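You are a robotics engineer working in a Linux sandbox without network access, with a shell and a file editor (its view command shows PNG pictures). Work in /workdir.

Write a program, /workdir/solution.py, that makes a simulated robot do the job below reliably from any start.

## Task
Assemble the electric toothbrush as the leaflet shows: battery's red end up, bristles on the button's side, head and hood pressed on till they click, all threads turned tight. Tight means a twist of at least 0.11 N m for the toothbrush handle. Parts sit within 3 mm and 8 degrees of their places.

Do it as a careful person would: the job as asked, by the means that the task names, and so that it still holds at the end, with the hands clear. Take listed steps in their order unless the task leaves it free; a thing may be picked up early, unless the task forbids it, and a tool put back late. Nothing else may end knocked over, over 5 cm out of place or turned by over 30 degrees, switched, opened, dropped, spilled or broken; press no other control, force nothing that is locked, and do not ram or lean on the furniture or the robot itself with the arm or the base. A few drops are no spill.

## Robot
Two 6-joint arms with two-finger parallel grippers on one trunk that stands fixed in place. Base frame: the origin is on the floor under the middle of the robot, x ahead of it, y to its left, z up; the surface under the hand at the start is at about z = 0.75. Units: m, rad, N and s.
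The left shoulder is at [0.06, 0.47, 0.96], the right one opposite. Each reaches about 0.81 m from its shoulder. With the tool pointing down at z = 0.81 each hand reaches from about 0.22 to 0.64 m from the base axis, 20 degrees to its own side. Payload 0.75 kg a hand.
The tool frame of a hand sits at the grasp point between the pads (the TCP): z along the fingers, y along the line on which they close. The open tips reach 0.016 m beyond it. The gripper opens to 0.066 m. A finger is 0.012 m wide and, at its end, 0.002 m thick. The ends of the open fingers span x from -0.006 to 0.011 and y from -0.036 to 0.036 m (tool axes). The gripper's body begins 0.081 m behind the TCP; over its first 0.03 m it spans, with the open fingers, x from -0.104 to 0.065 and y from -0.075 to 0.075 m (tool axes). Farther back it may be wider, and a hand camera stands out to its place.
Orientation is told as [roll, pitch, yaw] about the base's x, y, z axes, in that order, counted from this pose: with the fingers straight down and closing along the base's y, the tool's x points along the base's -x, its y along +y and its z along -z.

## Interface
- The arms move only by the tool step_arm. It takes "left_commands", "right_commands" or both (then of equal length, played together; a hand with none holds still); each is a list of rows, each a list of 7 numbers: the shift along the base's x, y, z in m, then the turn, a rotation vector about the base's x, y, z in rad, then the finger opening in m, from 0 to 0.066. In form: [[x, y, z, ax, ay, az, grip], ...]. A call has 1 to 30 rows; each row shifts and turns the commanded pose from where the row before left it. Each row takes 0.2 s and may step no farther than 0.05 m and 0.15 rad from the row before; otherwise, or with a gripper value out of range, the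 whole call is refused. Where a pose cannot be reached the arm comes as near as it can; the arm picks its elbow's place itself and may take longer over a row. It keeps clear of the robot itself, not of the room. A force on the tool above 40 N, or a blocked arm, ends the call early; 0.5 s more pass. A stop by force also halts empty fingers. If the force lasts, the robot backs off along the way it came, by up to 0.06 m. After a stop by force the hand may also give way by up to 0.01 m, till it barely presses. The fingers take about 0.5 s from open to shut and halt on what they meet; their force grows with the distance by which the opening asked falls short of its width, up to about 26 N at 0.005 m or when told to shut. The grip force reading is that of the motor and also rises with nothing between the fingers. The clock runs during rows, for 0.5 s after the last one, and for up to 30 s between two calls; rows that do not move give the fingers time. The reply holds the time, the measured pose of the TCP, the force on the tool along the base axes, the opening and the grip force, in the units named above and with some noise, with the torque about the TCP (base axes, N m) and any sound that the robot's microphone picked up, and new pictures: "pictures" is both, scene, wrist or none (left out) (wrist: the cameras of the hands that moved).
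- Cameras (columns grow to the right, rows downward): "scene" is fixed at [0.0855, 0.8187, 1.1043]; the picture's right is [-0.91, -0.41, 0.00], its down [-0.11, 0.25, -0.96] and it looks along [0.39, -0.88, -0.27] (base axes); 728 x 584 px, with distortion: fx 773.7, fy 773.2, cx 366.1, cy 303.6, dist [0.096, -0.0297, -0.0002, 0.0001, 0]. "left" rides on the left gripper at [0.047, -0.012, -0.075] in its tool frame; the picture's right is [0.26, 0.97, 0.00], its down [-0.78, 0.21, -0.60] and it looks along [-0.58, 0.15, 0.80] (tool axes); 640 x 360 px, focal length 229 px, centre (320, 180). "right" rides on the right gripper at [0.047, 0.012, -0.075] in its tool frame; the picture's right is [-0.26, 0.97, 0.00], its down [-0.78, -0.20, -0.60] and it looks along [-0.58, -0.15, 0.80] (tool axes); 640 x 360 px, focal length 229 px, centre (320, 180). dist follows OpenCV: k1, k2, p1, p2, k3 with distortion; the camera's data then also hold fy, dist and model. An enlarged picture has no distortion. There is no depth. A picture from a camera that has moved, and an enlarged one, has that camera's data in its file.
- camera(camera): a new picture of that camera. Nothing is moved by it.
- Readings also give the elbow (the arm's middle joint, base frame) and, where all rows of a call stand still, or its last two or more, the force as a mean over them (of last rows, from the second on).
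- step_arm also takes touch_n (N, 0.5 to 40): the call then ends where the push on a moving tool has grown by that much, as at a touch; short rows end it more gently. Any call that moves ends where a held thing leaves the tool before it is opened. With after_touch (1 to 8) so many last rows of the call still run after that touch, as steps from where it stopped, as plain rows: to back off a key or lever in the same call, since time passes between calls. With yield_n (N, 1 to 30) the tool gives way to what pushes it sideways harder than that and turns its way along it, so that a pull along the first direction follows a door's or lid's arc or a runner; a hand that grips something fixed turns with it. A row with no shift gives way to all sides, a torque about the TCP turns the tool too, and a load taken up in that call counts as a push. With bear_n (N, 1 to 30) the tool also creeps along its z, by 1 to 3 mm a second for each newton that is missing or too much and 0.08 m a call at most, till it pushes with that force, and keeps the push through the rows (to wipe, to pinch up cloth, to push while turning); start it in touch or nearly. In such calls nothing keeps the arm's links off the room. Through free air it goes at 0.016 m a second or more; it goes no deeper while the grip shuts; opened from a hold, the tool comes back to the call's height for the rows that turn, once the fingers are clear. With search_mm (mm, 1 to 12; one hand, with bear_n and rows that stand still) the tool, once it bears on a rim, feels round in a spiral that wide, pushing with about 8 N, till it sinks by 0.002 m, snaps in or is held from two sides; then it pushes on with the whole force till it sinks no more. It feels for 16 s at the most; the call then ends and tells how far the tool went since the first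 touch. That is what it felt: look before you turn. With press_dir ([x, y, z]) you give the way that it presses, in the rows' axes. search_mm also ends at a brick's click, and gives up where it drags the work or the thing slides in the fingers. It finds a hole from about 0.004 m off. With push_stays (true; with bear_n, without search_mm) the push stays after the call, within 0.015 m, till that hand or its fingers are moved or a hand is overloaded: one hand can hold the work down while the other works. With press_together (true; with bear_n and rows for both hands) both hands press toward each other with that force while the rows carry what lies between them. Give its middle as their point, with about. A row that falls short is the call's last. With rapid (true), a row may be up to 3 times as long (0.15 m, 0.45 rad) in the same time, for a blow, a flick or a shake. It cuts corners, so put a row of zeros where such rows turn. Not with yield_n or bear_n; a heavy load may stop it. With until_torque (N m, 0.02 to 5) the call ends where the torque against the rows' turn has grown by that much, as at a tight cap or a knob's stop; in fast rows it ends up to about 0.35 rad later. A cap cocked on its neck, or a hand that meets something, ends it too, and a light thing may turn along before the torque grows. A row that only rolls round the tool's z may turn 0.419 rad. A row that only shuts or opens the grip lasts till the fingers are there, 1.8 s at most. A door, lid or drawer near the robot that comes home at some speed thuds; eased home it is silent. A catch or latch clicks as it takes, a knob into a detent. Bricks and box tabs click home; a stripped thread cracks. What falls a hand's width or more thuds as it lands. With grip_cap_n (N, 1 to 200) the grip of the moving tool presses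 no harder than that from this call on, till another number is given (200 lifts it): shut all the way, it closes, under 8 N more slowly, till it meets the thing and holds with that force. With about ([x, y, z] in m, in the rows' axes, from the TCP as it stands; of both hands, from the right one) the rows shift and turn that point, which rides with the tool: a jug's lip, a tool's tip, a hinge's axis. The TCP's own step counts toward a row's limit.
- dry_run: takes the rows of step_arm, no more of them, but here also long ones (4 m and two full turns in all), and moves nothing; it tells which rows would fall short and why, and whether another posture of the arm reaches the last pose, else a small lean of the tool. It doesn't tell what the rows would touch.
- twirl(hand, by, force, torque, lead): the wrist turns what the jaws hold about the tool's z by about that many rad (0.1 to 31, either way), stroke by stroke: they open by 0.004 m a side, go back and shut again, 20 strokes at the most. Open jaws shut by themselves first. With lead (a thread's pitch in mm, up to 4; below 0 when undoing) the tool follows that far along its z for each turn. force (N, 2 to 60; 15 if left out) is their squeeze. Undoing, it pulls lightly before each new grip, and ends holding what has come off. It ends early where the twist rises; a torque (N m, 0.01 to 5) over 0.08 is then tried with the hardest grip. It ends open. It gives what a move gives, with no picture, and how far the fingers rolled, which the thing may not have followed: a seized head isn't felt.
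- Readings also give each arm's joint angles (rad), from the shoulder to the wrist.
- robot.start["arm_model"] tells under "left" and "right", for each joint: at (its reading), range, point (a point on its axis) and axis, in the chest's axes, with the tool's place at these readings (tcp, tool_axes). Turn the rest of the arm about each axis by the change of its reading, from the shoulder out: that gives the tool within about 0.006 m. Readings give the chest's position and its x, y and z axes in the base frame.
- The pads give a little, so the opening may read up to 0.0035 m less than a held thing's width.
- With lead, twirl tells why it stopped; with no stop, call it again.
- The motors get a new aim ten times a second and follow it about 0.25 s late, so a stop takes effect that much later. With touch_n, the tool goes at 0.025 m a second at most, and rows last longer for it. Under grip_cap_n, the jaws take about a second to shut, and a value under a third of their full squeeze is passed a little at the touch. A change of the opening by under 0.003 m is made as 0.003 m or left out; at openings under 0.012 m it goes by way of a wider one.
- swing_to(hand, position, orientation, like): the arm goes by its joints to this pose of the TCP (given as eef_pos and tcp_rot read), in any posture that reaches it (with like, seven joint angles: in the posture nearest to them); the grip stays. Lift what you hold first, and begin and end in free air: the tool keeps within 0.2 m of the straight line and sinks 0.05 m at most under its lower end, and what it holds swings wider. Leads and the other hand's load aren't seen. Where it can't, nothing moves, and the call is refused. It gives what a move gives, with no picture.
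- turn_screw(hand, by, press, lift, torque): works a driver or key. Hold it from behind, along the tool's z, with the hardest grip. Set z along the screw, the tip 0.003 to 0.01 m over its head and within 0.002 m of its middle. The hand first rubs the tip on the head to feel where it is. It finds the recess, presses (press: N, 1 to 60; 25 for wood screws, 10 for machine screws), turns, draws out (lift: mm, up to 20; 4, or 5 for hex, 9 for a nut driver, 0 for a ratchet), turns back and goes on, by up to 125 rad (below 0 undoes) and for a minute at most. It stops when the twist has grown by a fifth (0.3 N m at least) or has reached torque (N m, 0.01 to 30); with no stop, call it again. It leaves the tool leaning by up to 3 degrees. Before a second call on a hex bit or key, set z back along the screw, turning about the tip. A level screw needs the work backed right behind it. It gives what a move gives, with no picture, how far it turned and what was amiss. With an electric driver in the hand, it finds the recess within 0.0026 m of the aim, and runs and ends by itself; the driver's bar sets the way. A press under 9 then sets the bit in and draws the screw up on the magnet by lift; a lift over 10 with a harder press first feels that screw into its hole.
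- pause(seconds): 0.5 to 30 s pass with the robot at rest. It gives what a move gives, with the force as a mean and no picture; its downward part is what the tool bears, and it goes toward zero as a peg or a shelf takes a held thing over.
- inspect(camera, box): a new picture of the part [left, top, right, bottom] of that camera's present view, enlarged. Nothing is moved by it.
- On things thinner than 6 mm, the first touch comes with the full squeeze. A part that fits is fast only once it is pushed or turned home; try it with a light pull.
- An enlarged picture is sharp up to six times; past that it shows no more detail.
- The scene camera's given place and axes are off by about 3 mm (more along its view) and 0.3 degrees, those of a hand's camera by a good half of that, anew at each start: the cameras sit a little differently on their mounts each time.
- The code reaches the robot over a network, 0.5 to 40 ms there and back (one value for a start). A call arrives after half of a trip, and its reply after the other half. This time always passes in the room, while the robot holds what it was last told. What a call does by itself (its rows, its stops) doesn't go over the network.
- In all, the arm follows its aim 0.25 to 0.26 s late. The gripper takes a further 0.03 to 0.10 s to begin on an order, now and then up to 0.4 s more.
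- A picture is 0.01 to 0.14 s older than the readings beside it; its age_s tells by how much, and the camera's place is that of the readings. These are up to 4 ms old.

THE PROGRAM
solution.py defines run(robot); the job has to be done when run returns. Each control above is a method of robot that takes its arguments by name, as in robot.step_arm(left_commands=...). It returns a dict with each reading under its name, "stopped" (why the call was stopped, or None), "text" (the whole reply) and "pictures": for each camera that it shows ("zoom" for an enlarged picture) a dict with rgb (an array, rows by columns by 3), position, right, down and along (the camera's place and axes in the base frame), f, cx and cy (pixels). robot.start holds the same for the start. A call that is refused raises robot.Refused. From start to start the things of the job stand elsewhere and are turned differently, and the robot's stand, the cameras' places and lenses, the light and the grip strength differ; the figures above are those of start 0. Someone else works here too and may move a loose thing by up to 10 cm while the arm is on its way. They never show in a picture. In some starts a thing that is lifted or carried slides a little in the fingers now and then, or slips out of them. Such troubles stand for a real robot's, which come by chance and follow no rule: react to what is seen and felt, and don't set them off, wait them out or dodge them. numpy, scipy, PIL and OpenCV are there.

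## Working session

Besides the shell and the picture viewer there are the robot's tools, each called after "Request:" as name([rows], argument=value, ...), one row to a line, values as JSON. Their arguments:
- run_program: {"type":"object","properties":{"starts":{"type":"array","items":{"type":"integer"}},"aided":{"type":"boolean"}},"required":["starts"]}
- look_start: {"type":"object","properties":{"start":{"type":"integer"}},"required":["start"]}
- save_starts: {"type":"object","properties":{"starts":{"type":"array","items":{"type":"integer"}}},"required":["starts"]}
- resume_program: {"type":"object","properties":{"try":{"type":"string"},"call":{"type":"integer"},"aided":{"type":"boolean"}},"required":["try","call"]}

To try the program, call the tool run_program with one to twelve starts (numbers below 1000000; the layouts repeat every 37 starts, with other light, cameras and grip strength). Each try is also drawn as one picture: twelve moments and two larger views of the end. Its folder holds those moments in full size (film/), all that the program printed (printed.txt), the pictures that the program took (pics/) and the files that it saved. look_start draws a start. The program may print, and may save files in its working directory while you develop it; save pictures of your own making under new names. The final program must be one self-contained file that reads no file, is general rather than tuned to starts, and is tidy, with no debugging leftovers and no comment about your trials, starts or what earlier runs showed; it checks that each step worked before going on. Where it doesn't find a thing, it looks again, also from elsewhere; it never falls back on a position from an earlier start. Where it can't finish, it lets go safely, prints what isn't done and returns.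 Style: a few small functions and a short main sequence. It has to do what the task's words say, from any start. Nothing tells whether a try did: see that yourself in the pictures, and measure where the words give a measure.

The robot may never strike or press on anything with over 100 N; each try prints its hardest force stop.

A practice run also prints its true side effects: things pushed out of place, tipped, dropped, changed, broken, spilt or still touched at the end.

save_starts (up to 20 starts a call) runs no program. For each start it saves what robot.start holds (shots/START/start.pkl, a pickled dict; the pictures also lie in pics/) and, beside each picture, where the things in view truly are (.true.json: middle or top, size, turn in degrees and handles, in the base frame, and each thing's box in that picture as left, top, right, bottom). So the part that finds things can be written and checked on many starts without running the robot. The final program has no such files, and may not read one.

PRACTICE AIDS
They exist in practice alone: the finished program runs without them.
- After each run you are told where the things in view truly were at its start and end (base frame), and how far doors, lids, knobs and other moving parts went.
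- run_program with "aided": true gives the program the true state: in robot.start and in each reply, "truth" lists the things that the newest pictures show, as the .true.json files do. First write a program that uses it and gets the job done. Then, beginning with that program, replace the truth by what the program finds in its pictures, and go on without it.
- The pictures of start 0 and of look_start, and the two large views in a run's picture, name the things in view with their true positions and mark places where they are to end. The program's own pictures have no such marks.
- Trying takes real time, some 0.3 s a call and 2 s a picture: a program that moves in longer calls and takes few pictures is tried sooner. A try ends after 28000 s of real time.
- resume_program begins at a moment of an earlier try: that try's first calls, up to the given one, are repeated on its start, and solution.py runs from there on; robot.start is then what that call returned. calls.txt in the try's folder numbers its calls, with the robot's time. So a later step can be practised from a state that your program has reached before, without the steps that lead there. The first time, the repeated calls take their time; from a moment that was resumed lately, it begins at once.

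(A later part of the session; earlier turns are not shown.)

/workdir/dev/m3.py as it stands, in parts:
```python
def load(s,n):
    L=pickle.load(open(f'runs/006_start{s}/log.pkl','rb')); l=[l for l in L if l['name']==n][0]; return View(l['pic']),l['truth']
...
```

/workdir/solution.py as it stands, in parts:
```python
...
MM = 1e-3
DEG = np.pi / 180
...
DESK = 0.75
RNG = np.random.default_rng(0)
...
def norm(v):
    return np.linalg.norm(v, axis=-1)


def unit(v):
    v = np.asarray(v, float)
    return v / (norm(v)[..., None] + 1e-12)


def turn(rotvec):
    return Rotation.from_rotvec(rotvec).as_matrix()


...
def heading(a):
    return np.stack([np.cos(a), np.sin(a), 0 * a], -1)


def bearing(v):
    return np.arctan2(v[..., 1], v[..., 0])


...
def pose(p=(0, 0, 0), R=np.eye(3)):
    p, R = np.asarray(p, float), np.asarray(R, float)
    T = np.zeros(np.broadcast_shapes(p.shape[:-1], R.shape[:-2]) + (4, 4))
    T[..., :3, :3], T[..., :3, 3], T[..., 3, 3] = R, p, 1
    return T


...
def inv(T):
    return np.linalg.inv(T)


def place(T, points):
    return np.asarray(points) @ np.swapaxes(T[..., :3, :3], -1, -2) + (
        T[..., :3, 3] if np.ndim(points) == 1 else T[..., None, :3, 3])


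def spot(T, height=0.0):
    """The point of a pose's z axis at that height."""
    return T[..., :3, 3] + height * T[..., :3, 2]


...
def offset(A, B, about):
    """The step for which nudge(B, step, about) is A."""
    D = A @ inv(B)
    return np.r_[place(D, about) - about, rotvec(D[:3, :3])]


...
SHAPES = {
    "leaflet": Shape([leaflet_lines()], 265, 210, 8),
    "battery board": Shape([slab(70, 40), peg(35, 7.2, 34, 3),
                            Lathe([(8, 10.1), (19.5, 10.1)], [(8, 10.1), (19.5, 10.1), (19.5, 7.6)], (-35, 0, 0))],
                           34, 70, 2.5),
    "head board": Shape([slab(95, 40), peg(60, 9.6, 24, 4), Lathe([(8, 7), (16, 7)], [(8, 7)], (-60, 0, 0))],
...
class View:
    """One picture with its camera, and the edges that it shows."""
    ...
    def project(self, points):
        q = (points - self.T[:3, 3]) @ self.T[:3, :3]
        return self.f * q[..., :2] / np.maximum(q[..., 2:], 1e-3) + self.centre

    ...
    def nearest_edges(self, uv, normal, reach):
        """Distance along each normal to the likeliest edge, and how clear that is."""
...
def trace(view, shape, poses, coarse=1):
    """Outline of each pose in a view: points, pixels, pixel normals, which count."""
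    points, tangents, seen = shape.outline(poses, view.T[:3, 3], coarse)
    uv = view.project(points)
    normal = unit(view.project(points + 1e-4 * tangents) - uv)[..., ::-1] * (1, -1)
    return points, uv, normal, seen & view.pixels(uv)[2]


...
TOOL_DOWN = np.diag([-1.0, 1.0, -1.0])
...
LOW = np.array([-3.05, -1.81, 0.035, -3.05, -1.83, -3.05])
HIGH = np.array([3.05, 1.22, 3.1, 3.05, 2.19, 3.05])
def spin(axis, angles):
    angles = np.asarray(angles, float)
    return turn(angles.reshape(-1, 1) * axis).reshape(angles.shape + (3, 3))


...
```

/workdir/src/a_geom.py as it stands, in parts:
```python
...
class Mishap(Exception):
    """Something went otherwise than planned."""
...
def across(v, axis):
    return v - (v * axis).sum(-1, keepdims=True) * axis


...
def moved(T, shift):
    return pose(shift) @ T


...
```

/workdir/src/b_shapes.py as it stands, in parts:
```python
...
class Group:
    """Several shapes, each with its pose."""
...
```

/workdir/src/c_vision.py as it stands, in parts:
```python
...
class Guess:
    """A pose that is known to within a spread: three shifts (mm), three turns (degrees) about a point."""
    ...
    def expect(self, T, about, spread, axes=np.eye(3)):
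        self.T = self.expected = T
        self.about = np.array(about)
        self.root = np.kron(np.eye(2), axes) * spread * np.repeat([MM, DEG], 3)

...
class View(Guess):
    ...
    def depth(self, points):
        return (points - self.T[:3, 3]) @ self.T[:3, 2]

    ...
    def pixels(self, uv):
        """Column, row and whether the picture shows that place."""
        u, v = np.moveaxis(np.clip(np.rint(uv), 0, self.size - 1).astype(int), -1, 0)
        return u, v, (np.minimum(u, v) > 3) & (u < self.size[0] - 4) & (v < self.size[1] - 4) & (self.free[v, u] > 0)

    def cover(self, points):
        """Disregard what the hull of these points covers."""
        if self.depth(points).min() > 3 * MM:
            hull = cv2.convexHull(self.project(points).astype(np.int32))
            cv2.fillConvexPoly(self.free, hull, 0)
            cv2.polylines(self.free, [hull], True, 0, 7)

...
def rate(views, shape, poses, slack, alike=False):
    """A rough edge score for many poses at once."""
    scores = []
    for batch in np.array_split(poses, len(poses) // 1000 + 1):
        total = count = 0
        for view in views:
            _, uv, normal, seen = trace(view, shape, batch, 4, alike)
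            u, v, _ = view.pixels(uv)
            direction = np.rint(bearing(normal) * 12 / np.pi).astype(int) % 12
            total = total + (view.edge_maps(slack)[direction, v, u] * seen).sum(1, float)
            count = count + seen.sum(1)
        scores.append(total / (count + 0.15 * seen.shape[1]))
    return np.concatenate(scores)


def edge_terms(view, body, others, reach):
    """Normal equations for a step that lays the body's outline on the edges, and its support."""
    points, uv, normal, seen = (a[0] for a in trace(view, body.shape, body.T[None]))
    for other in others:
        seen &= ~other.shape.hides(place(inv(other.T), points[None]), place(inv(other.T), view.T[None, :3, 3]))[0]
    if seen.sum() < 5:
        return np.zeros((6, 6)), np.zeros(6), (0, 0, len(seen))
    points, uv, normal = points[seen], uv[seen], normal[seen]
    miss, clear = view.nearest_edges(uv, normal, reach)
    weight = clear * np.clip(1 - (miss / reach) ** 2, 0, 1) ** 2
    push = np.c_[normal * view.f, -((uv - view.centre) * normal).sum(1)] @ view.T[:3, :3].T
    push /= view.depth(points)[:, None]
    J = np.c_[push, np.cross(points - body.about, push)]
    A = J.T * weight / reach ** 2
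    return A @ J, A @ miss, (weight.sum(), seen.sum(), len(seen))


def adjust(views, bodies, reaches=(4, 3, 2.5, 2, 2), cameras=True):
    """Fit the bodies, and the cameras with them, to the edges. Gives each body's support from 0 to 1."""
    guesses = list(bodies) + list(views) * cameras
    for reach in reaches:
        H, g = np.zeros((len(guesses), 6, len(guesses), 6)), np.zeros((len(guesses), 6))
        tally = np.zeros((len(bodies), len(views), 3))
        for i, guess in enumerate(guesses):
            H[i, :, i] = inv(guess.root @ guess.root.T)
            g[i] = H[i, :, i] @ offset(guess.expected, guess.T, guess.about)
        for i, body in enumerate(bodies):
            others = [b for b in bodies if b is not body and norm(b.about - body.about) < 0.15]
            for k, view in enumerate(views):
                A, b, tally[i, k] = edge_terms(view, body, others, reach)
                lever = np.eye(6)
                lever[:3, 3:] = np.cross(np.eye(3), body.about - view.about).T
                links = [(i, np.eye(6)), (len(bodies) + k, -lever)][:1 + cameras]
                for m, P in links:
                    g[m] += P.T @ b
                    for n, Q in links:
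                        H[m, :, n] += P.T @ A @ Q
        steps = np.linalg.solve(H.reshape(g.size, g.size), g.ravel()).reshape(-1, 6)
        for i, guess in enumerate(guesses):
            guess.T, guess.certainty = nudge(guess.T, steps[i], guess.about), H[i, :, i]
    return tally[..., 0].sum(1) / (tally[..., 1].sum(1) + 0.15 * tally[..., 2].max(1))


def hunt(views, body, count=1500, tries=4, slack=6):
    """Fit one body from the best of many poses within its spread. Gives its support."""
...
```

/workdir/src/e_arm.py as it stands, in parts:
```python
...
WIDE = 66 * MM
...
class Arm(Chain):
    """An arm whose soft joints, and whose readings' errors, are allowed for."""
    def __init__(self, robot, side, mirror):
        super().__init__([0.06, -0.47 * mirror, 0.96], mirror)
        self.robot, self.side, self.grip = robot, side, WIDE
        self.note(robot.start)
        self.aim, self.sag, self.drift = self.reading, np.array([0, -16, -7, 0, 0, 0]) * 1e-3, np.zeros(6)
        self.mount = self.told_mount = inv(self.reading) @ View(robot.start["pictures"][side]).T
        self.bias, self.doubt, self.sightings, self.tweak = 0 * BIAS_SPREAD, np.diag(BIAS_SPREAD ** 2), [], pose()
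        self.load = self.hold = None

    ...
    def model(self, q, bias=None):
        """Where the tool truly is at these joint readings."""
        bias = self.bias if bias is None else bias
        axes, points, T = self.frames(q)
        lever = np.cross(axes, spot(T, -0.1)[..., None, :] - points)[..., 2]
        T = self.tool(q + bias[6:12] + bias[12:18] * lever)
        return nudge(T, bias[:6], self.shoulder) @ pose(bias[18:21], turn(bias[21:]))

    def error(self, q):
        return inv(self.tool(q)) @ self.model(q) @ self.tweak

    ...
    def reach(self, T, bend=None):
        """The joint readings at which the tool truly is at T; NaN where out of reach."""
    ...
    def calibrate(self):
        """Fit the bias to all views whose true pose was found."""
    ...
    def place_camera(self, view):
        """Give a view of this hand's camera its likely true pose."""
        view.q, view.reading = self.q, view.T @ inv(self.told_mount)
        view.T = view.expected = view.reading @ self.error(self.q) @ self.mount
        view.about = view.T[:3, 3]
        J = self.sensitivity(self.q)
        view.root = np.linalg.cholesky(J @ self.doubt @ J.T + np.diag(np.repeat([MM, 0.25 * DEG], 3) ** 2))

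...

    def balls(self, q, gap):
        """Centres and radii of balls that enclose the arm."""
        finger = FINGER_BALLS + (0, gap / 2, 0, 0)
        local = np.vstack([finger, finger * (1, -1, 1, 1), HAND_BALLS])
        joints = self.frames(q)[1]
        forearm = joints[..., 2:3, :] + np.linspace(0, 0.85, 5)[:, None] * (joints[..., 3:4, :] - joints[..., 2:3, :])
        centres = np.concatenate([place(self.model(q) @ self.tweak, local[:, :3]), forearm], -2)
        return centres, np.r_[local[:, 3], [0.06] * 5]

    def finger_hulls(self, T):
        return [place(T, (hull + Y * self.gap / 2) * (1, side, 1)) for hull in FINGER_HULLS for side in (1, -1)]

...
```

```bash
cd /workdir; cat > src/f_bench.py <<'E'


# ------------------------------------------------- the bench and ways over it

LANDMARKS = ("leaflet", "battery board", "head board")
PLATFORM = (pose((0, 0, 0.6)), np.array([0.19, 0.7, 0.24]), 0)
UNEXPLORED = (pose((0.5, 0, DESK)), np.array([0.5, 0.7, 0.1]), 0)
PARKED = np.array([0.2, -0.35, 1.75, 0, 1.5, 0.2])
SIGHT = unit([-0.16, 0, 1])


def distance(solids, points):
    """How far each point is from the nearest solid."""
    least = np.full(points.shape[:-1], np.inf)
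    for T, half, radius in solids:
        a, b, c = np.moveaxis(np.abs((points - T[:3, 3]) @ T[:3, :3]) - half, -1, 0)
        side = np.hypot(np.maximum(a, 0), np.maximum(b, 0)) + np.minimum(np.maximum(a, b), 0) - radius
        least = np.minimum(least, np.hypot(np.maximum(side, 0), np.maximum(c, 0)) + np.minimum(np.maximum(side, c), 0))
    return least


def core(shape, count=7):
    """Points on a part's axis, from end to end."""
    return np.linspace(0, shape.height, count)[:, None] * Z


def awkwardness(q):
    """A cost for postures near the joints' limits, a stretched elbow or a straight wrist; inf beyond them."""
    cost = (0.3 * q[..., 3] ** 2 + 0.03 * q[..., 5] ** 2 + 8 * np.maximum(0.7 - np.abs(q[..., 4]), 0) ** 2
            + 2 * np.maximum(1.0 - q[..., 2], 0) ** 2)
    allowed = ((q > LOW + 0.1) & (q < HIGH - 0.1)).all(-1) & (q[..., 2] > 0.55) & (np.abs(q[..., 4]) > 0.25)
    return np.where(allowed, cost, np.inf)


def postures(arm, T):
    """The easier of the two postures for each true pose, and its cost."""
    q = np.stack([arm.reach(T, bend) for bend in (1, -1)])
    cost = awkwardness(q)
    return np.where((cost[0] <= cost[1])[..., None], *q), cost.min(0)


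class Bench:
    """The arms and what is known of the things before them."""

    def __init__(self, robot):
        self.robot = robot
        self.arms = [Arm(robot, "left", -1), Arm(robot, "right", 1)]
        self.shapes, self.at, self.scene_fix = dict(SHAPES), {}, pose()
        self.fixed = [PLATFORM, UNEXPLORED]

    def other(self, arm):
        return self.arms[arm is self.arms[0]]

    def group(self, names):
        return Group([(self.shapes[name], T) for name, T in self.at.items() if name in names])

    def room(self, points, skip=()):
        """How far each point is from the desk and from the things on it."""
        solids = self.fixed + self.group(set(self.at) - set(skip)).solids
        return np.minimum(distance(solids, points), points[..., 2] - DESK)

    def clearance(self, arm, q, gap, skip=()):
        """How far the arm is from all things in each posture; its body is counted a little larger."""
        centres, radii = arm.balls(q, gap)
        return (self.room(centres, skip) - radii - np.clip(radii - 8 * MM, 0, 4 * MM)).min(-1)

    def leeway(self, arm, q):
        """The clearance with the arm's load and the other arm counted in."""
        least = self.clearance(arm, q, arm.gap)
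        if arm.load:
            shape = self.shapes[arm.load]
            axis = place(arm.model(q) @ arm.tweak @ arm.hold, core(shape))
            least = np.minimum(least, self.room(axis).min(-1) - shape.radius)
        return np.minimum(least, self.between_arms(arm, q))

    def between_arms(self, arm, q):
        (mine, r), (theirs, s) = arm.balls(q, arm.gap), self.other(arm).balls(self.other(arm).q, WIDE)
        return (norm(mine[..., r > 0.012, None, :] - theirs[s > 0.012]) - s[s > 0.012] - r[r > 0.012, None]).min(
            (-1, -2)) - 0.03

    def route(self, arm, goal):
        """Postures that lead to the goal by the lowest clear way, or None."""
        ends = np.array([arm.q, goal])
        tools, spare = arm.model(ends), self.leeway(arm, ends)

        def clear(a, b):
            q = np.linspace(a, b, int(np.abs(a - b).max() / 0.035) + 3)
            away = norm(arm.model(q)[:, None, :3, 3] - tools[:, :3, 3])
            return (self.leeway(arm, q) > np.minimum((spare - 2 * MM + 0.2 * away).min(1), 20 * MM)).all()

        def detours(q, T):
            inward = unit(across(arm.shoulder - T[:3, 3], Z))
            steps = np.array([Z * up + inward * back for up in (0.03, 0.06, 0.1, 0.15, 0.22) for back in (0, 0.06, 0.15)])
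            ways = zip(norm(steps), arm.reach(moved(T, steps), np.sign(q[4])))
            return [(0, q)] + [(c, w) for c, w in ways if ((w > LOW) & (w < HIGH)).all() and clear(q, w)]

        if clear(*ends):
            return [goal]
        outs, ins = (detours(q, T) for q, T in zip(ends, tools))
        for _, a, b in sorted(((c + d, a, b) for c, a in outs for d, b in ins), key=lambda way: way[0]):
            if clear(a, b):
                return [q for q in (a, b) if np.abs(q - ends).max(1).min() > 0] + [goal]

    def travel(self, arm, goal):
        way = self.route(arm, goal)
        if way is None and np.abs(self.other(arm).q - PARKED).max() > 0.1 and goal is not PARKED:
            self.travel(self.other(arm), PARKED)
            way = self.route(arm, goal)
        if way is None:
            raise Mishap(f"the {arm.side} arm has no clear way")
        for q in way:
            arm.swing(q)

    def viewpoints(self, arm, point, near, far, count=500):
        """Clear postures from which the hand's camera sees the point above its fingers, and their costs."""
        swing, tilt, roll, away = RNG.uniform((-0.9, 0, -np.pi, near), (0.9, 1.2, np.pi, far), (count, 4)).T
        R = spin(Z, bearing(point - arm.shoulder) + swing) @ spin(Y, -tilt) @ TOOL_DOWN @ spin(Z, roll)
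        q, cost = postures(arm, pose(point - R @ arm.mount[:3, 3] - R @ SIGHT * away[:, None], R))
        q, cost = q[cost < 2], cost[cost < 2]
        clear = self.clearance(arm, q, WIDE) > 0.025
        return q[clear], cost[clear]

    # Pictures

    def picture(self, arm=None, region=None):
        """A view from a hand's camera, or the scene camera; enlarged to a region of points, or None if it misses it."""
        camera = arm.side if arm else "scene"
        if region is None:
            view = View(self.robot.camera(camera=camera)["pictures"][camera])
        else:
            lens = arm.lens
            lens.T = arm.T @ arm.mount
            uv = np.clip(lens.project(region), 0, lens.size)
            if lens.depth(region).max() < 0 or np.ptp(uv, axis=0).min() == 0:
                return None
            half = lens.size / 2 * np.clip(((np.ptp(uv, axis=0) + 10) / lens.size).max(), 1 / 6, 1)
            middle = np.clip((uv.min(0) + uv.max(0)) / 2, half, lens.size - half)
            box = np.rint(np.r_[middle - half, middle + half]).astype(int).tolist()
            view = View(self.robot.inspect(camera=camera, box=box)["pictures"]["zoom"])
        if arm:
            arm.place_camera(view)
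        else:
            view.told = view.T
            view.T = view.expected = self.scene_fix @ view.T
        self.cover_arms(view, arm, np.inf if region is None else view.depth(region.mean(0)))
        return view

    def cover_arms(self, view, owner, depth):
        ring = heading(np.arange(10) * np.pi / 5) @ view.T[:3, :3].T
        for arm in self.arms:
            if arm is owner:
                hulls = arm.finger_hulls(view.T @ inv(arm.mount))
            else:
                hulls = [c + r * ring for c, r in zip(*arm.balls(arm.q, arm.gap)) if view.depth(c) < depth]
            for hull in hulls:
                view.cover(hull)
E
python3 - <<'E'
s=open('/workdir/src/e_arm.py').read()
s=s.replace('''        self.mount = self.told_mount = inv(self.reading) @ View(robot.start["pictures"][side]).T
''','''        self.lens = View(robot.start["pictures"][side])
        self.mount = self.told_mount = inv(self.reading) @ self.lens.T
''')
s=s.replace('''    def balls(self, q, gap):''','''    def find_fingers(self, view):
        """Find from the open fingers how the camera sits on the hand."""
        view.free[:], view.maps = 1, {}
        view.expect(self.mount, self.mount[:3, 3], (1.7, 1.7, 1.7, 0.15, 0.15, 0.15))
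        if register(view, OPEN_FINGERS, pose()) > 0.5:
            self.mount = view.T
            return True

    def balls(self, q, gap):''')
open('/workdir/src/e_arm.py','w').write(s)
E
cat > src/h_survey.py <<'E'


# ------------------------------------------------------------ getting to know

def resting(bench, name, across_mm, tilt):
    """A guess for a thing where it was last seen."""
    T, shape = bench.at[name], bench.shapes[name]
    upright = T[2, 2] > 0.9
    spread = (across_mm, across_mm, 0.3 if upright else 2) + ((0.1, 0.1) if upright else (tilt, tilt)) + (tilt,)
    return Guess(T, spot(T, shape.height / 2), spread, shape)


def take_bearings(bench, arm):
    """A wide view, which also teaches the arm its errors if the landmarks are found in it."""
    view = bench.picture(arm)
    landmarks = bench.group(LANDMARKS + ("foot",))
    body = Guess(pose(), view.about, (1e-3,) * 6, landmarks)
    if register(view, landmarks, pose(), 2500) > 0.25:
        adjust([view], [body], (2,))
        arm.sightings.append(view)
        arm.calibrate()
        return view


def survey(bench):
    """Look the bench over from several places, which also calibrates both arms."""
    views = [bench.picture()]
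    for name in LANDMARKS + ("foot",):
        find(bench, name, views)
    for arm in bench.arms:
        visited, known = np.empty((0, 6)), False
        for sideways in (0.12, 0.22, 0.02, 0.17, 0.08):
            point = place(bench.at["leaflet"], (arm.mirror * sideways, -0.17, 0))
            q, cost = bench.viewpoints(arm, point, 0.27, 0.36)
            novelty = norm((q[:, None] - visited) * (2, 1, 1, 1, 1, 0.3)).min(1, initial=1.3)
            visited = np.vstack([visited, q[np.argmin(cost + 1.5 * np.maximum(np.abs(q[:, 5]) - 2, 0) - 2 * novelty)]])
            bench.travel(arm, visited[-1])
            known = known or arm.find_fingers(bench.picture(arm, place(arm.T, [(10 * MM, s * 0.05, 0.016) for s in (1, -1)]
                                                                      + [(-15 * MM, 0, -0.02)])))
            views.append(take_bearings(bench, arm))
        bench.travel(arm, PARKED)
    views = [view for view in views if view] + [bench.picture()]
    bodies = {name: resting(bench, name, 4, 1) for name in bench.at}
    adjust(views, list(bodies.values()), (4, 3, 3, 2.5, 2, 2, 2))
    bench.at = {name: body.T for name, body in bodies.items()}
    bench.scene_fix = views[-1].T @ inv(views[-1].told)
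    for arm in bench.arms:
        arm.calibrate()
    return views
E
cat > dev/dbg.py <<'E'
import pickle, glob, json, sys, time
np.set_printoptions(precision=3, suppress=True, linewidth=200)
def bright(rgb): return np.clip((rgb[:,:,::-1]/max(np.percentile(rgb,98),20))**.75*255,0,255).astype('uint8').copy()
def overlay(view,items,zoom=1,im=None,r=12):
    im=bright(view.rgb) if im is None else im
    im[view.free==0,0]=90
    if zoom!=1: im=cv2.resize(im,None,fx=zoom,fy=zoom,interpolation=cv2.INTER_CUBIC)
    for shape,T in items:
        _,uv,n,seen=(a[0] for a in trace(view,shape,T[None]))
        if seen.sum()==0: continue
        miss,clear=view.nearest_edges(uv[seen],n[seen],2.5)
        for p,m,c in zip(uv[seen],miss,clear):
            cv2.circle(im,tuple(np.round(((p+.5)*zoom-.5)*16).astype(int).tolist()),r,(0,255,0) if c>.25 and abs(m)<1.5 else (0,0,255),-1,cv2.LINE_AA,4)
    return im
def tile(ims,cols,path,size=None):
    if size: ims=[cv2.resize(i,None,fx=min(size[0]/i.shape[1],size[1]/i.shape[0]),fy=min(size[0]/i.shape[1],size[1]/i.shape[0]),interpolation=cv2.INTER_AREA) for i in ims]
    H=max(i.shape[0] for i in ims); W=max(i.shape[1] for i in ims)
    ims=[np.pad(i,((0,H-i.shape[0]),(0,W-i.shape[1]),(0,0))) for i in ims]; ims+=[ims[0]*0]*(-len(ims)%cols)
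    cv2.imwrite(path,np.vstack([np.hstack(ims[i:i+cols]) for i in range(0,len(ims),cols)]))
NAMES={'toothbrush leaflet':'leaflet','battery board':'battery board','brush head board':'head board','toothbrush foot':'foot','toothbrush battery':'battery','toothbrush handle':'handle','colour ring':'ring','brush head':'head','toothbrush hood':'hood'}
def truth(s):
    th={}
    for c in ('scene','left','right'):
        for t in json.load(open(f'/workdir/shots/{s%37}/pics/000_{c}.true.json'))['things']: 
            if t['name'] in NAMES: th[NAMES[t['name']]]=t
    return th
def tpose(t): return pose([*t['centre'][:2],t['centre'][2]-t['size'][2]/2],turn(Z*t['yaw']*DEG))
read=lambda r,h: pose(r[h+'_eef_pos'],Rotation.from_euler('xyz',r[h+'_tcp_rot']).as_matrix()@TOOL_DOWN)
def freeze(v): return {k:x for k,x in v.__dict__.items() if k not in('tone','maps')}
def thaw(d):
    T=d['T']; v=View(dict(rgb=d['rgb'],f=d['f'],cx=d['centre'][0]+.5,cy=d['centre'][1]+.5,position=T[:3,3],right=T[:3,0],down=T[:3,1],along=T[:3,2]))
    v.__dict__.update({k:x for k,x in d.items() if k not in('grain',)}); return v
E
cat > dev/e6.py <<'E'
def find(bench,name,views):
    t=[t for t in bench.robot.start['truth'] if NAMES.get(t['name'])==name]
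    if not t: print('no truth',name); return
    bench.at[name]=tpose(t[0]); b=resting(bench,name,4,1); s=hunt(views,b); bench.at[name]=b.T; print(name,round(s,2),offset(b.T,b.expected,b.about)*1e3)
_reg=register; ALL=[]
def register(view,shape,T,count=1500):
    t=time.process_time(); s=_reg(view,shape,T,count); ALL.append((view,shape)); print('reg',round(s,2),(offset(view.T,view.expected,view.about)*1e3).round(1),'sd',(norm(view.root)*1e3).round(1),round(time.process_time()-t,1)); return s
def run(robot):
    bench=Bench(robot); views=survey(bench)
    for a in bench.arms:
        print(a.side,'sag',a.sag*1e3,'bias',a.bias*1e3)
        for v in a.sightings: C=v.reading@a.error(v.q)@a.mount; print(v.q.round(2),(offset(v.T,C,C[:3,3])*1e3).round(1))
    tile([overlay(v,[(s,pose())]) for v,s in ALL],3,'reg.png')
    pickle.dump(([freeze(v) for v in views],bench.at),open('survey.pkl','wb')); print('cpu',time.process_time())
E
cat > dev/b.sh <<'E'
#!/bin/bash
cd /workdir; cat src/[a-y]_*.py dev/dbg.py "$@" > solution.py; python3 -m pyflakes solution.py 2>/dev/null | grep -v "imported but\|redefinition" | head; python3 -c "import ast;ast.parse(open('solution.py').read())"
E
chmod +x dev/b.sh; dev/b.sh dev/e6.py
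```

```text
(no output)
```

Request:
run_program(starts=[37], aided=true)

```text
start 37: the program ran to its end; ended at 32 s after 27 calls; force stops 0; side effects: none; picture: runs/010_start37/film.png
truly, at the start (base frame, m): toothbrush foot middle [0.464, 0.158, 0.768], turned -78.0 degrees; toothbrush battery middle [0.513, 0.306, 0.757], turned -89.0 degrees; colour ring middle [0.433, 0.035, 0.77], turned -90.0 degrees; toothbrush handle middle [0.419, 0.353, 0.771], turned 163.0 degrees; brush head middle [0.432, -0.025, 0.79], turned -90.0 degrees; toothbrush hood middle [0.546, 0.041, 0.762], turned 170.0 degrees; brush head board middle [0.433, -0.025, 0.762], turned -90.0 degrees; battery board middle [0.446, 0.302, 0.767], turned -87.0 degrees; toothbrush leaflet middle [0.665, 0.14, 0.883], turned -90.0 degrees; right desk drawer middle [0.49, 0.147, 0.649], slid to 0.0 (shut 0.0, open 0.35)
truly, at the end (base frame, m): toothbrush foot middle [0.464, 0.158, 0.768], turned -78.0 degrees; toothbrush battery middle [0.513, 0.306, 0.757], turned -89.0 degrees; colour ring middle [0.433, 0.035, 0.77], turned -90.0 degrees; toothbrush handle middle [0.419, 0.353, 0.771], turned 163.0 degrees; brush head middle [0.432, -0.025, 0.79], turned -90.0 degrees; toothbrush hood middle [0.546, 0.041, 0.762], turned 170.0 degrees; battery board middle [0.446, 0.302, 0.767], turned -87.0 degrees
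truly, parts that move: right desk drawer slides from 0 (shut) to 350 (open) mm: 0 at the start, 0 to 0 on the way, 0 at the end; hand soap pump slides from 0 (shut) to 13 (open) mm: -0 at the start, -0 to -0 on the way, -0 at the end
leaflet 0.43 [-3.838 -1.976 -0.192  1.118  0.626 -6.191]
battery board 0.35 [-2.071  0.331 -0.123  0.343  0.748 -2.89 ]
head board 0.5 [-3.193  2.772 -0.18   1.258  0.735 -4.493]
foot 0.49 [-2.342  1.184 -0.07   0.094  0.063  0.001]
reg 0.78 [ 1.6  0.7 -0.7  0.2  0.2 -0.8] sd [1.7 1.7 1.7 2.6 2.6 2.6] 0.2
reg 0.4 [ -1.2  -0.7  -0.9  10.2  12.2 -25.4] sd [ 8.2 10.8 14.4 30.8 45.9 36.4] 0.7
reg 0.24 [ 2.7  0.1  1.  -0.3  0.4  0. ] sd [2.2 1.8 2.8 6.2 8.8 6.1] 0.5
reg 0.37 [ 1.1  1.7 -2.8  8.4  2.7  6.2] sd [1.9 2.2 2.  8.2 6.6 8. ] 0.6
reg 0.31 [ 2.   2.8  2.9 -0.4 -5.   0.3] sd [ 2.6  2.5  2.5  9.2 10.3  8. ] 0.6
reg 0.39 [ 0.9  2.8 -0.4 -5.3  4.2  7.4] sd [1.3 2.2 1.6 7.9 6.1 6.7] 0.7
reg 0.74 [-0.6 -0.6 -2.7 -0.  -1.4  2. ] sd [1.7 1.7 1.7 2.6 2.6 2.6] 0.1
reg 0.4 [  2.8  -0.4   1.6 -41.6  26.3   0.4] sd [10.8 10.  16.4 41.8 38.7 35.1] 0.6
reg 0.44 [ -0.3   1.1  -0.5 -11.7   5.8   0.1] sd [2.  2.1 2.3 9.7 8.9 8.6] 0.6
reg 0.44 [ 1.1  1.1  0.9 -0.8  1.8 -2.7] sd [2.  1.4 2.5 6.7 7.6 6.4] 0.6
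reg 0.39 [ 0.1 -0.7  0.2 -0.9  1.4 -1.6] sd [1.3 1.3 1.6 5.  4.9 5.3] 0.6
reg 0.47 [ 1.   3.   0.5 -6.2  4.   0.2] sd [1.5 1.7 1.5 6.2 5.8 5.4] 0.6
left sag [-1.218 -5.879 -4.562  1.067 -8.99   3.91 ] bias [  2.523   1.283  -0.13    7.601  -2.715  -0.039   0.672  -3.565  -0.669  11.605  12.743 -24.08   -0.     -5.221 -10.445 -33.099  20.47   -0.      0.032  -0.411   0.026  -0.935   1.687   0.616]
[ 0.4   0.31  1.36  0.02  1.41 -0.02] [ 0.3 -0.6  0.5  2.   1.2  0.4]
[ 0.88  0.04  1.96 -0.48  0.79  0.41] [ 0.1 -0.3 -0.2  1.9 -0.8 -1.7]
[-0.44  0.06  2.08  0.83  1.2   1.17] [-0.2  0.5  0.3 -0.7 -0.3  0.3]
[ 1.34  0.08  2.3  -1.18  1.03  0.43] [ 0.1  0.5 -0.4 -2.   0.   0.6]
right sag [ 1.722 -2.56  -8.672 -1.303 -1.796  3.433] bias [  1.18    2.483   2.486  -0.787   2.245  -0.047  -0.809  11.338 -12.062 -17.903  42.332   2.733   0.      1.5     1.256 -65.626 -32.523   0.      0.084  -0.3    -0.067  -2.99    1.052   0.07 ]
[ 0.85  0.3   1.49 -0.04  0.9  -0.  ] [-1.2  0.3 -1.5  1.4 -3.2 -0.6]
[ 0.29  0.26  1.65  0.61  1.04 -0.5 ] [ 0.5 -0.5 -0.3  1.  -0.1  0.8]
[ 1.29  0.77  0.91 -0.63  1.17  0.12] [ 0.4  0.2  0.5 -0.9  1.4  0.4]
[ 0.65  0.74  0.6   0.15  1.61 -0.22] [-0.4  0.5  0.7 -3.   0.2 -1.5]
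[ 1.22  0.3   1.85 -1.05  0.54 -0.81] [ 0.3  0.4  0.3 -0.3  1.4 -0.2]
cpu 10.470700663
```

View /workdir/runs/010_start37/reg.png

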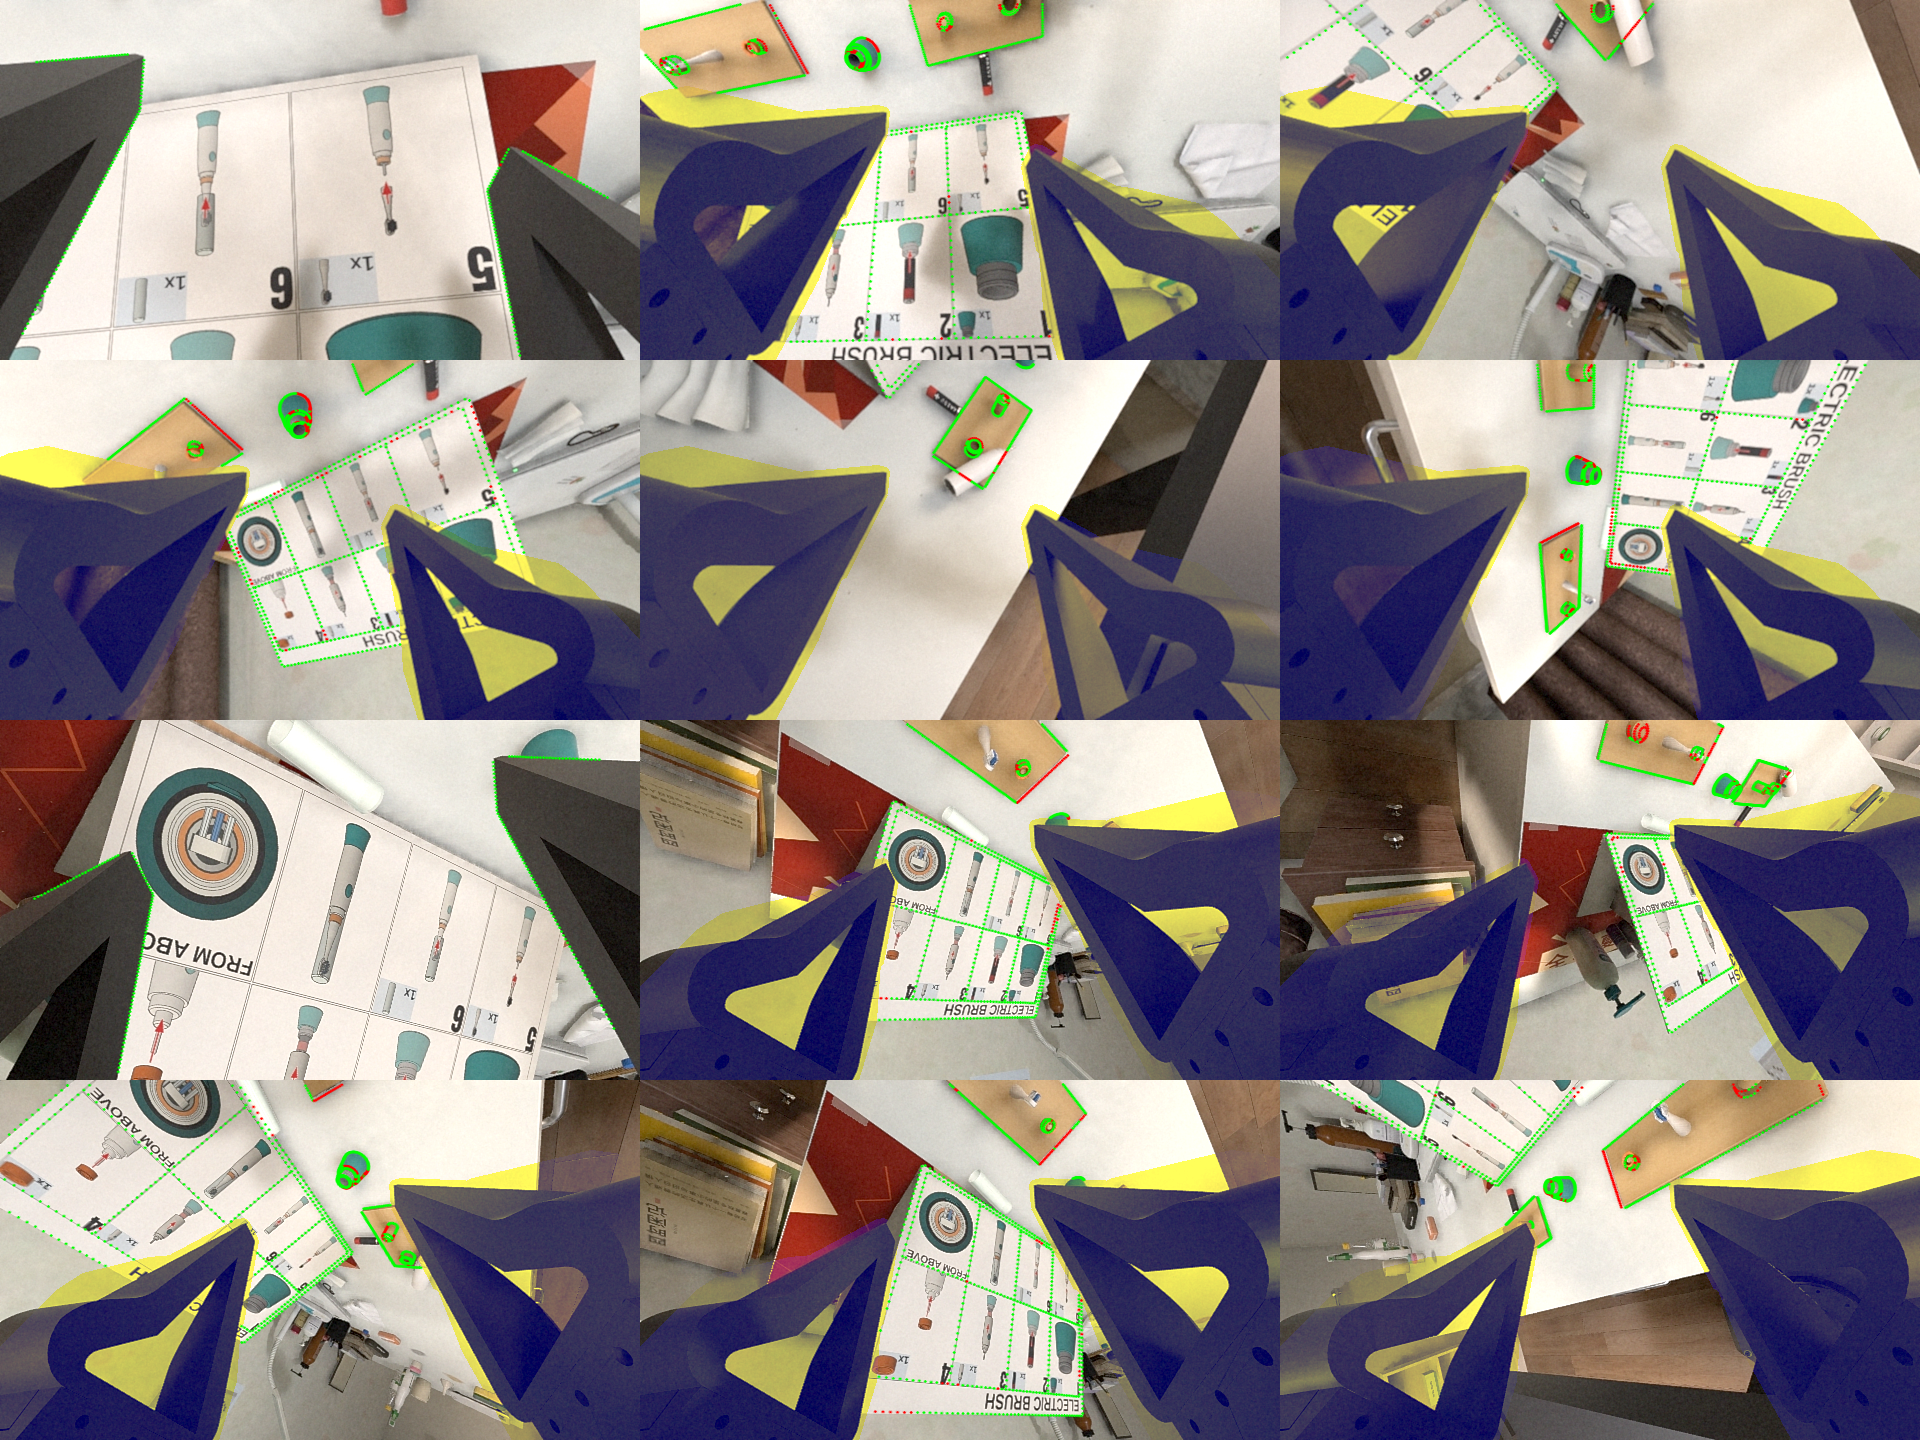

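```bash
cd /workdir; python3 - <<'E'
s=open('src/c_vision.py').read()
s=s.replace("total / (count + 0.15 * seen.shape[1])","total / (count + 8)")
s=s.replace("(0, 0, len(seen))","(0, 0)").replace("(weight.sum(), seen.sum(), len(seen))","(weight.sum(), seen.sum())").replace("len(views), 3))","len(views), 2))")
s=s.replace("(tally[..., 1].sum(1) + 0.15 * tally[..., 2].max(1))","(tally[..., 1].sum(1) + 25)")
open('src/c_vision.py','w').write(s)
s=open('src/e_arm.py').read()
s=s.replace('''        self.lens = View(robot.start["pictures"][side])
        self.mount = self.told_mount = inv(self.reading) @ self.lens.T
''','''        self.lens = View(robot.start["pictures"][side])
        self.mount = self.told_mount = self.lens.T = inv(self.reading) @ self.lens.T
        for hull in self.finger_hulls(pose()):
            self.lens.cover(hull)
''')
s=s.replace("self.mount = view.T\n","self.mount = self.lens.T = view.T\n")
open('src/e_arm.py','w').write(s)
s=open('src/f_bench.py').read()
s=s.replace('''            lens = arm.lens
            lens.T = arm.T @ arm.mount
            uv = np.clip(lens.project(region), 0, lens.size)
            if lens.depth(region).max() < 0 or''','''            lens, in_hand = arm.lens, place(inv(arm.T), region)
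            uv = np.clip(lens.project(in_hand), 0, lens.size)
            if lens.depth(in_hand).max() < 0 or''')
s=s.replace('''    def viewpoints(self, arm, point, near, far, count=500):
        """Clear postures from which the hand's camera sees the point above its fingers, and their costs."""
''','''    def area(self, step):
        """A grid over the desk in front of the leaflet and beside it."""
        grid = np.mgrid[-0.46:0.46:step, -0.34:0:step, :1].reshape(3, -1).T
        points = place(self.at["leaflet"], grid)
        return points[distance(self.group(["leaflet"]).solids, points + Z * 5 * MM) > 3 * MM]

    def viewpoints(self, arm, points, near, far, count=600):
        """Clear postures from which the hand's camera sees one of the points above its fingers, and their costs."""
        point = RNG.choice(np.reshape(points, (-1, 3)), count)
''')
s=s.replace("SIGHT = unit([-0.16, 0, 1])","SIGHT = unit([-0.18, 0, 1])")
open('src/f_bench.py','w').write(s)
s=open('src/h_survey.py').read()
a=s.index('def survey(')
s=s[:a]+'''def scan(bench, arm, count):
    """Go to postures that differ and that show the most of the desk, and yield at each."""
    points = bench.area(0.03)
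    interest = np.exp(-(norm(points - arm.shoulder) / 0.8) ** 6) * (1 + 3 * (points[:, 0] < bench.at["leaflet"][0, 3] - 0.09))
    visited = np.empty((0, 6))
    for _ in range(count):
        q, cost = bench.viewpoints(arm, points[interest > np.median(interest)], 0.26, 0.38)
        in_hand = place(inv(arm.model(q)), points)
        shown = arm.lens.pixels(arm.lens.project(in_hand))[2] * np.minimum(0.33 / norm(in_hand - arm.mount[:3, 3]), 1) ** 2
        gain = shown @ interest
        novelty = norm((q[:, None] - visited) * (2, 1, 1, 1, 1, 0.3)).min(1, initial=1.3)
        best = np.argmax(3 * gain / gain.max() + novelty - 0.5 * cost)
        interest, visited = interest * (1 - 0.7 * shown[best]), np.vstack([visited, q[best]])
        bench.travel(arm, q[best])
        yield


def survey(bench):
    """Look the bench over from several places, which also calibrates both arms."""
    views = [bench.picture()]
    for name in LANDMARKS + ("foot",):
        find(bench, name, views)
    fingertips = np.array([(10, 50, 16), (10, -50, 16), (-15, 0, -20)]) * MM
    for arm in bench.arms:
        known = False
        for _ in scan(bench, arm, 5):
            known = known or arm.find_fingers(bench.picture(arm, place(arm.T, fingertips)))
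            views.append(take_bearings(bench, arm))
        bench.travel(arm, PARKED)
    views = [view for view in views if view] + [bench.picture()]
    bodies = {name: resting(bench, name, 4, 1) for name in bench.at}
    adjust(views, list(bodies.values()), (5, 4, 4, 3, 3, 2.5, 2, 2, 2))
    bench.at = {name: body.T for name, body in bodies.items()}
    bench.scene_fix = views[-1].T @ inv(views[-1].told)
    for arm in bench.arms:
        arm.calibrate()
    return views
'''
open('src/h_survey.py','w').write(s)
E
cat > dev/e6.py <<'E'
def find(bench,name,views):
    t=[t for t in bench.robot.start['truth'] if NAMES.get(t['name'])==name]
    if not t: print('no truth',name); return
    bench.at[name]=tpose(t[0]); b=resting(bench,name,4,1); s=hunt(views,b); bench.at[name]=b.T
_reg=register; ALL=[]
def register(view,shape,T,count=1500):
    s=_reg(view,shape,T,count); ALL.append(round(float(s),2)); return s
def run(robot):
    bench=Bench(robot); views=survey(bench); print(ALL)
    for a in bench.arms:
        e=np.array([offset(v.T,C,C[:3,3])*1e3 for v in a.sightings for C in [v.reading@a.error(v.q)@a.mount]]); print(np.abs(e).max(0).round(1),end='')
    pickle.dump(([freeze(v) for v in views],bench.at),open('survey.pkl','wb'))
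E
dev/b.sh dev/e6.py
```

```text
(no output)
```

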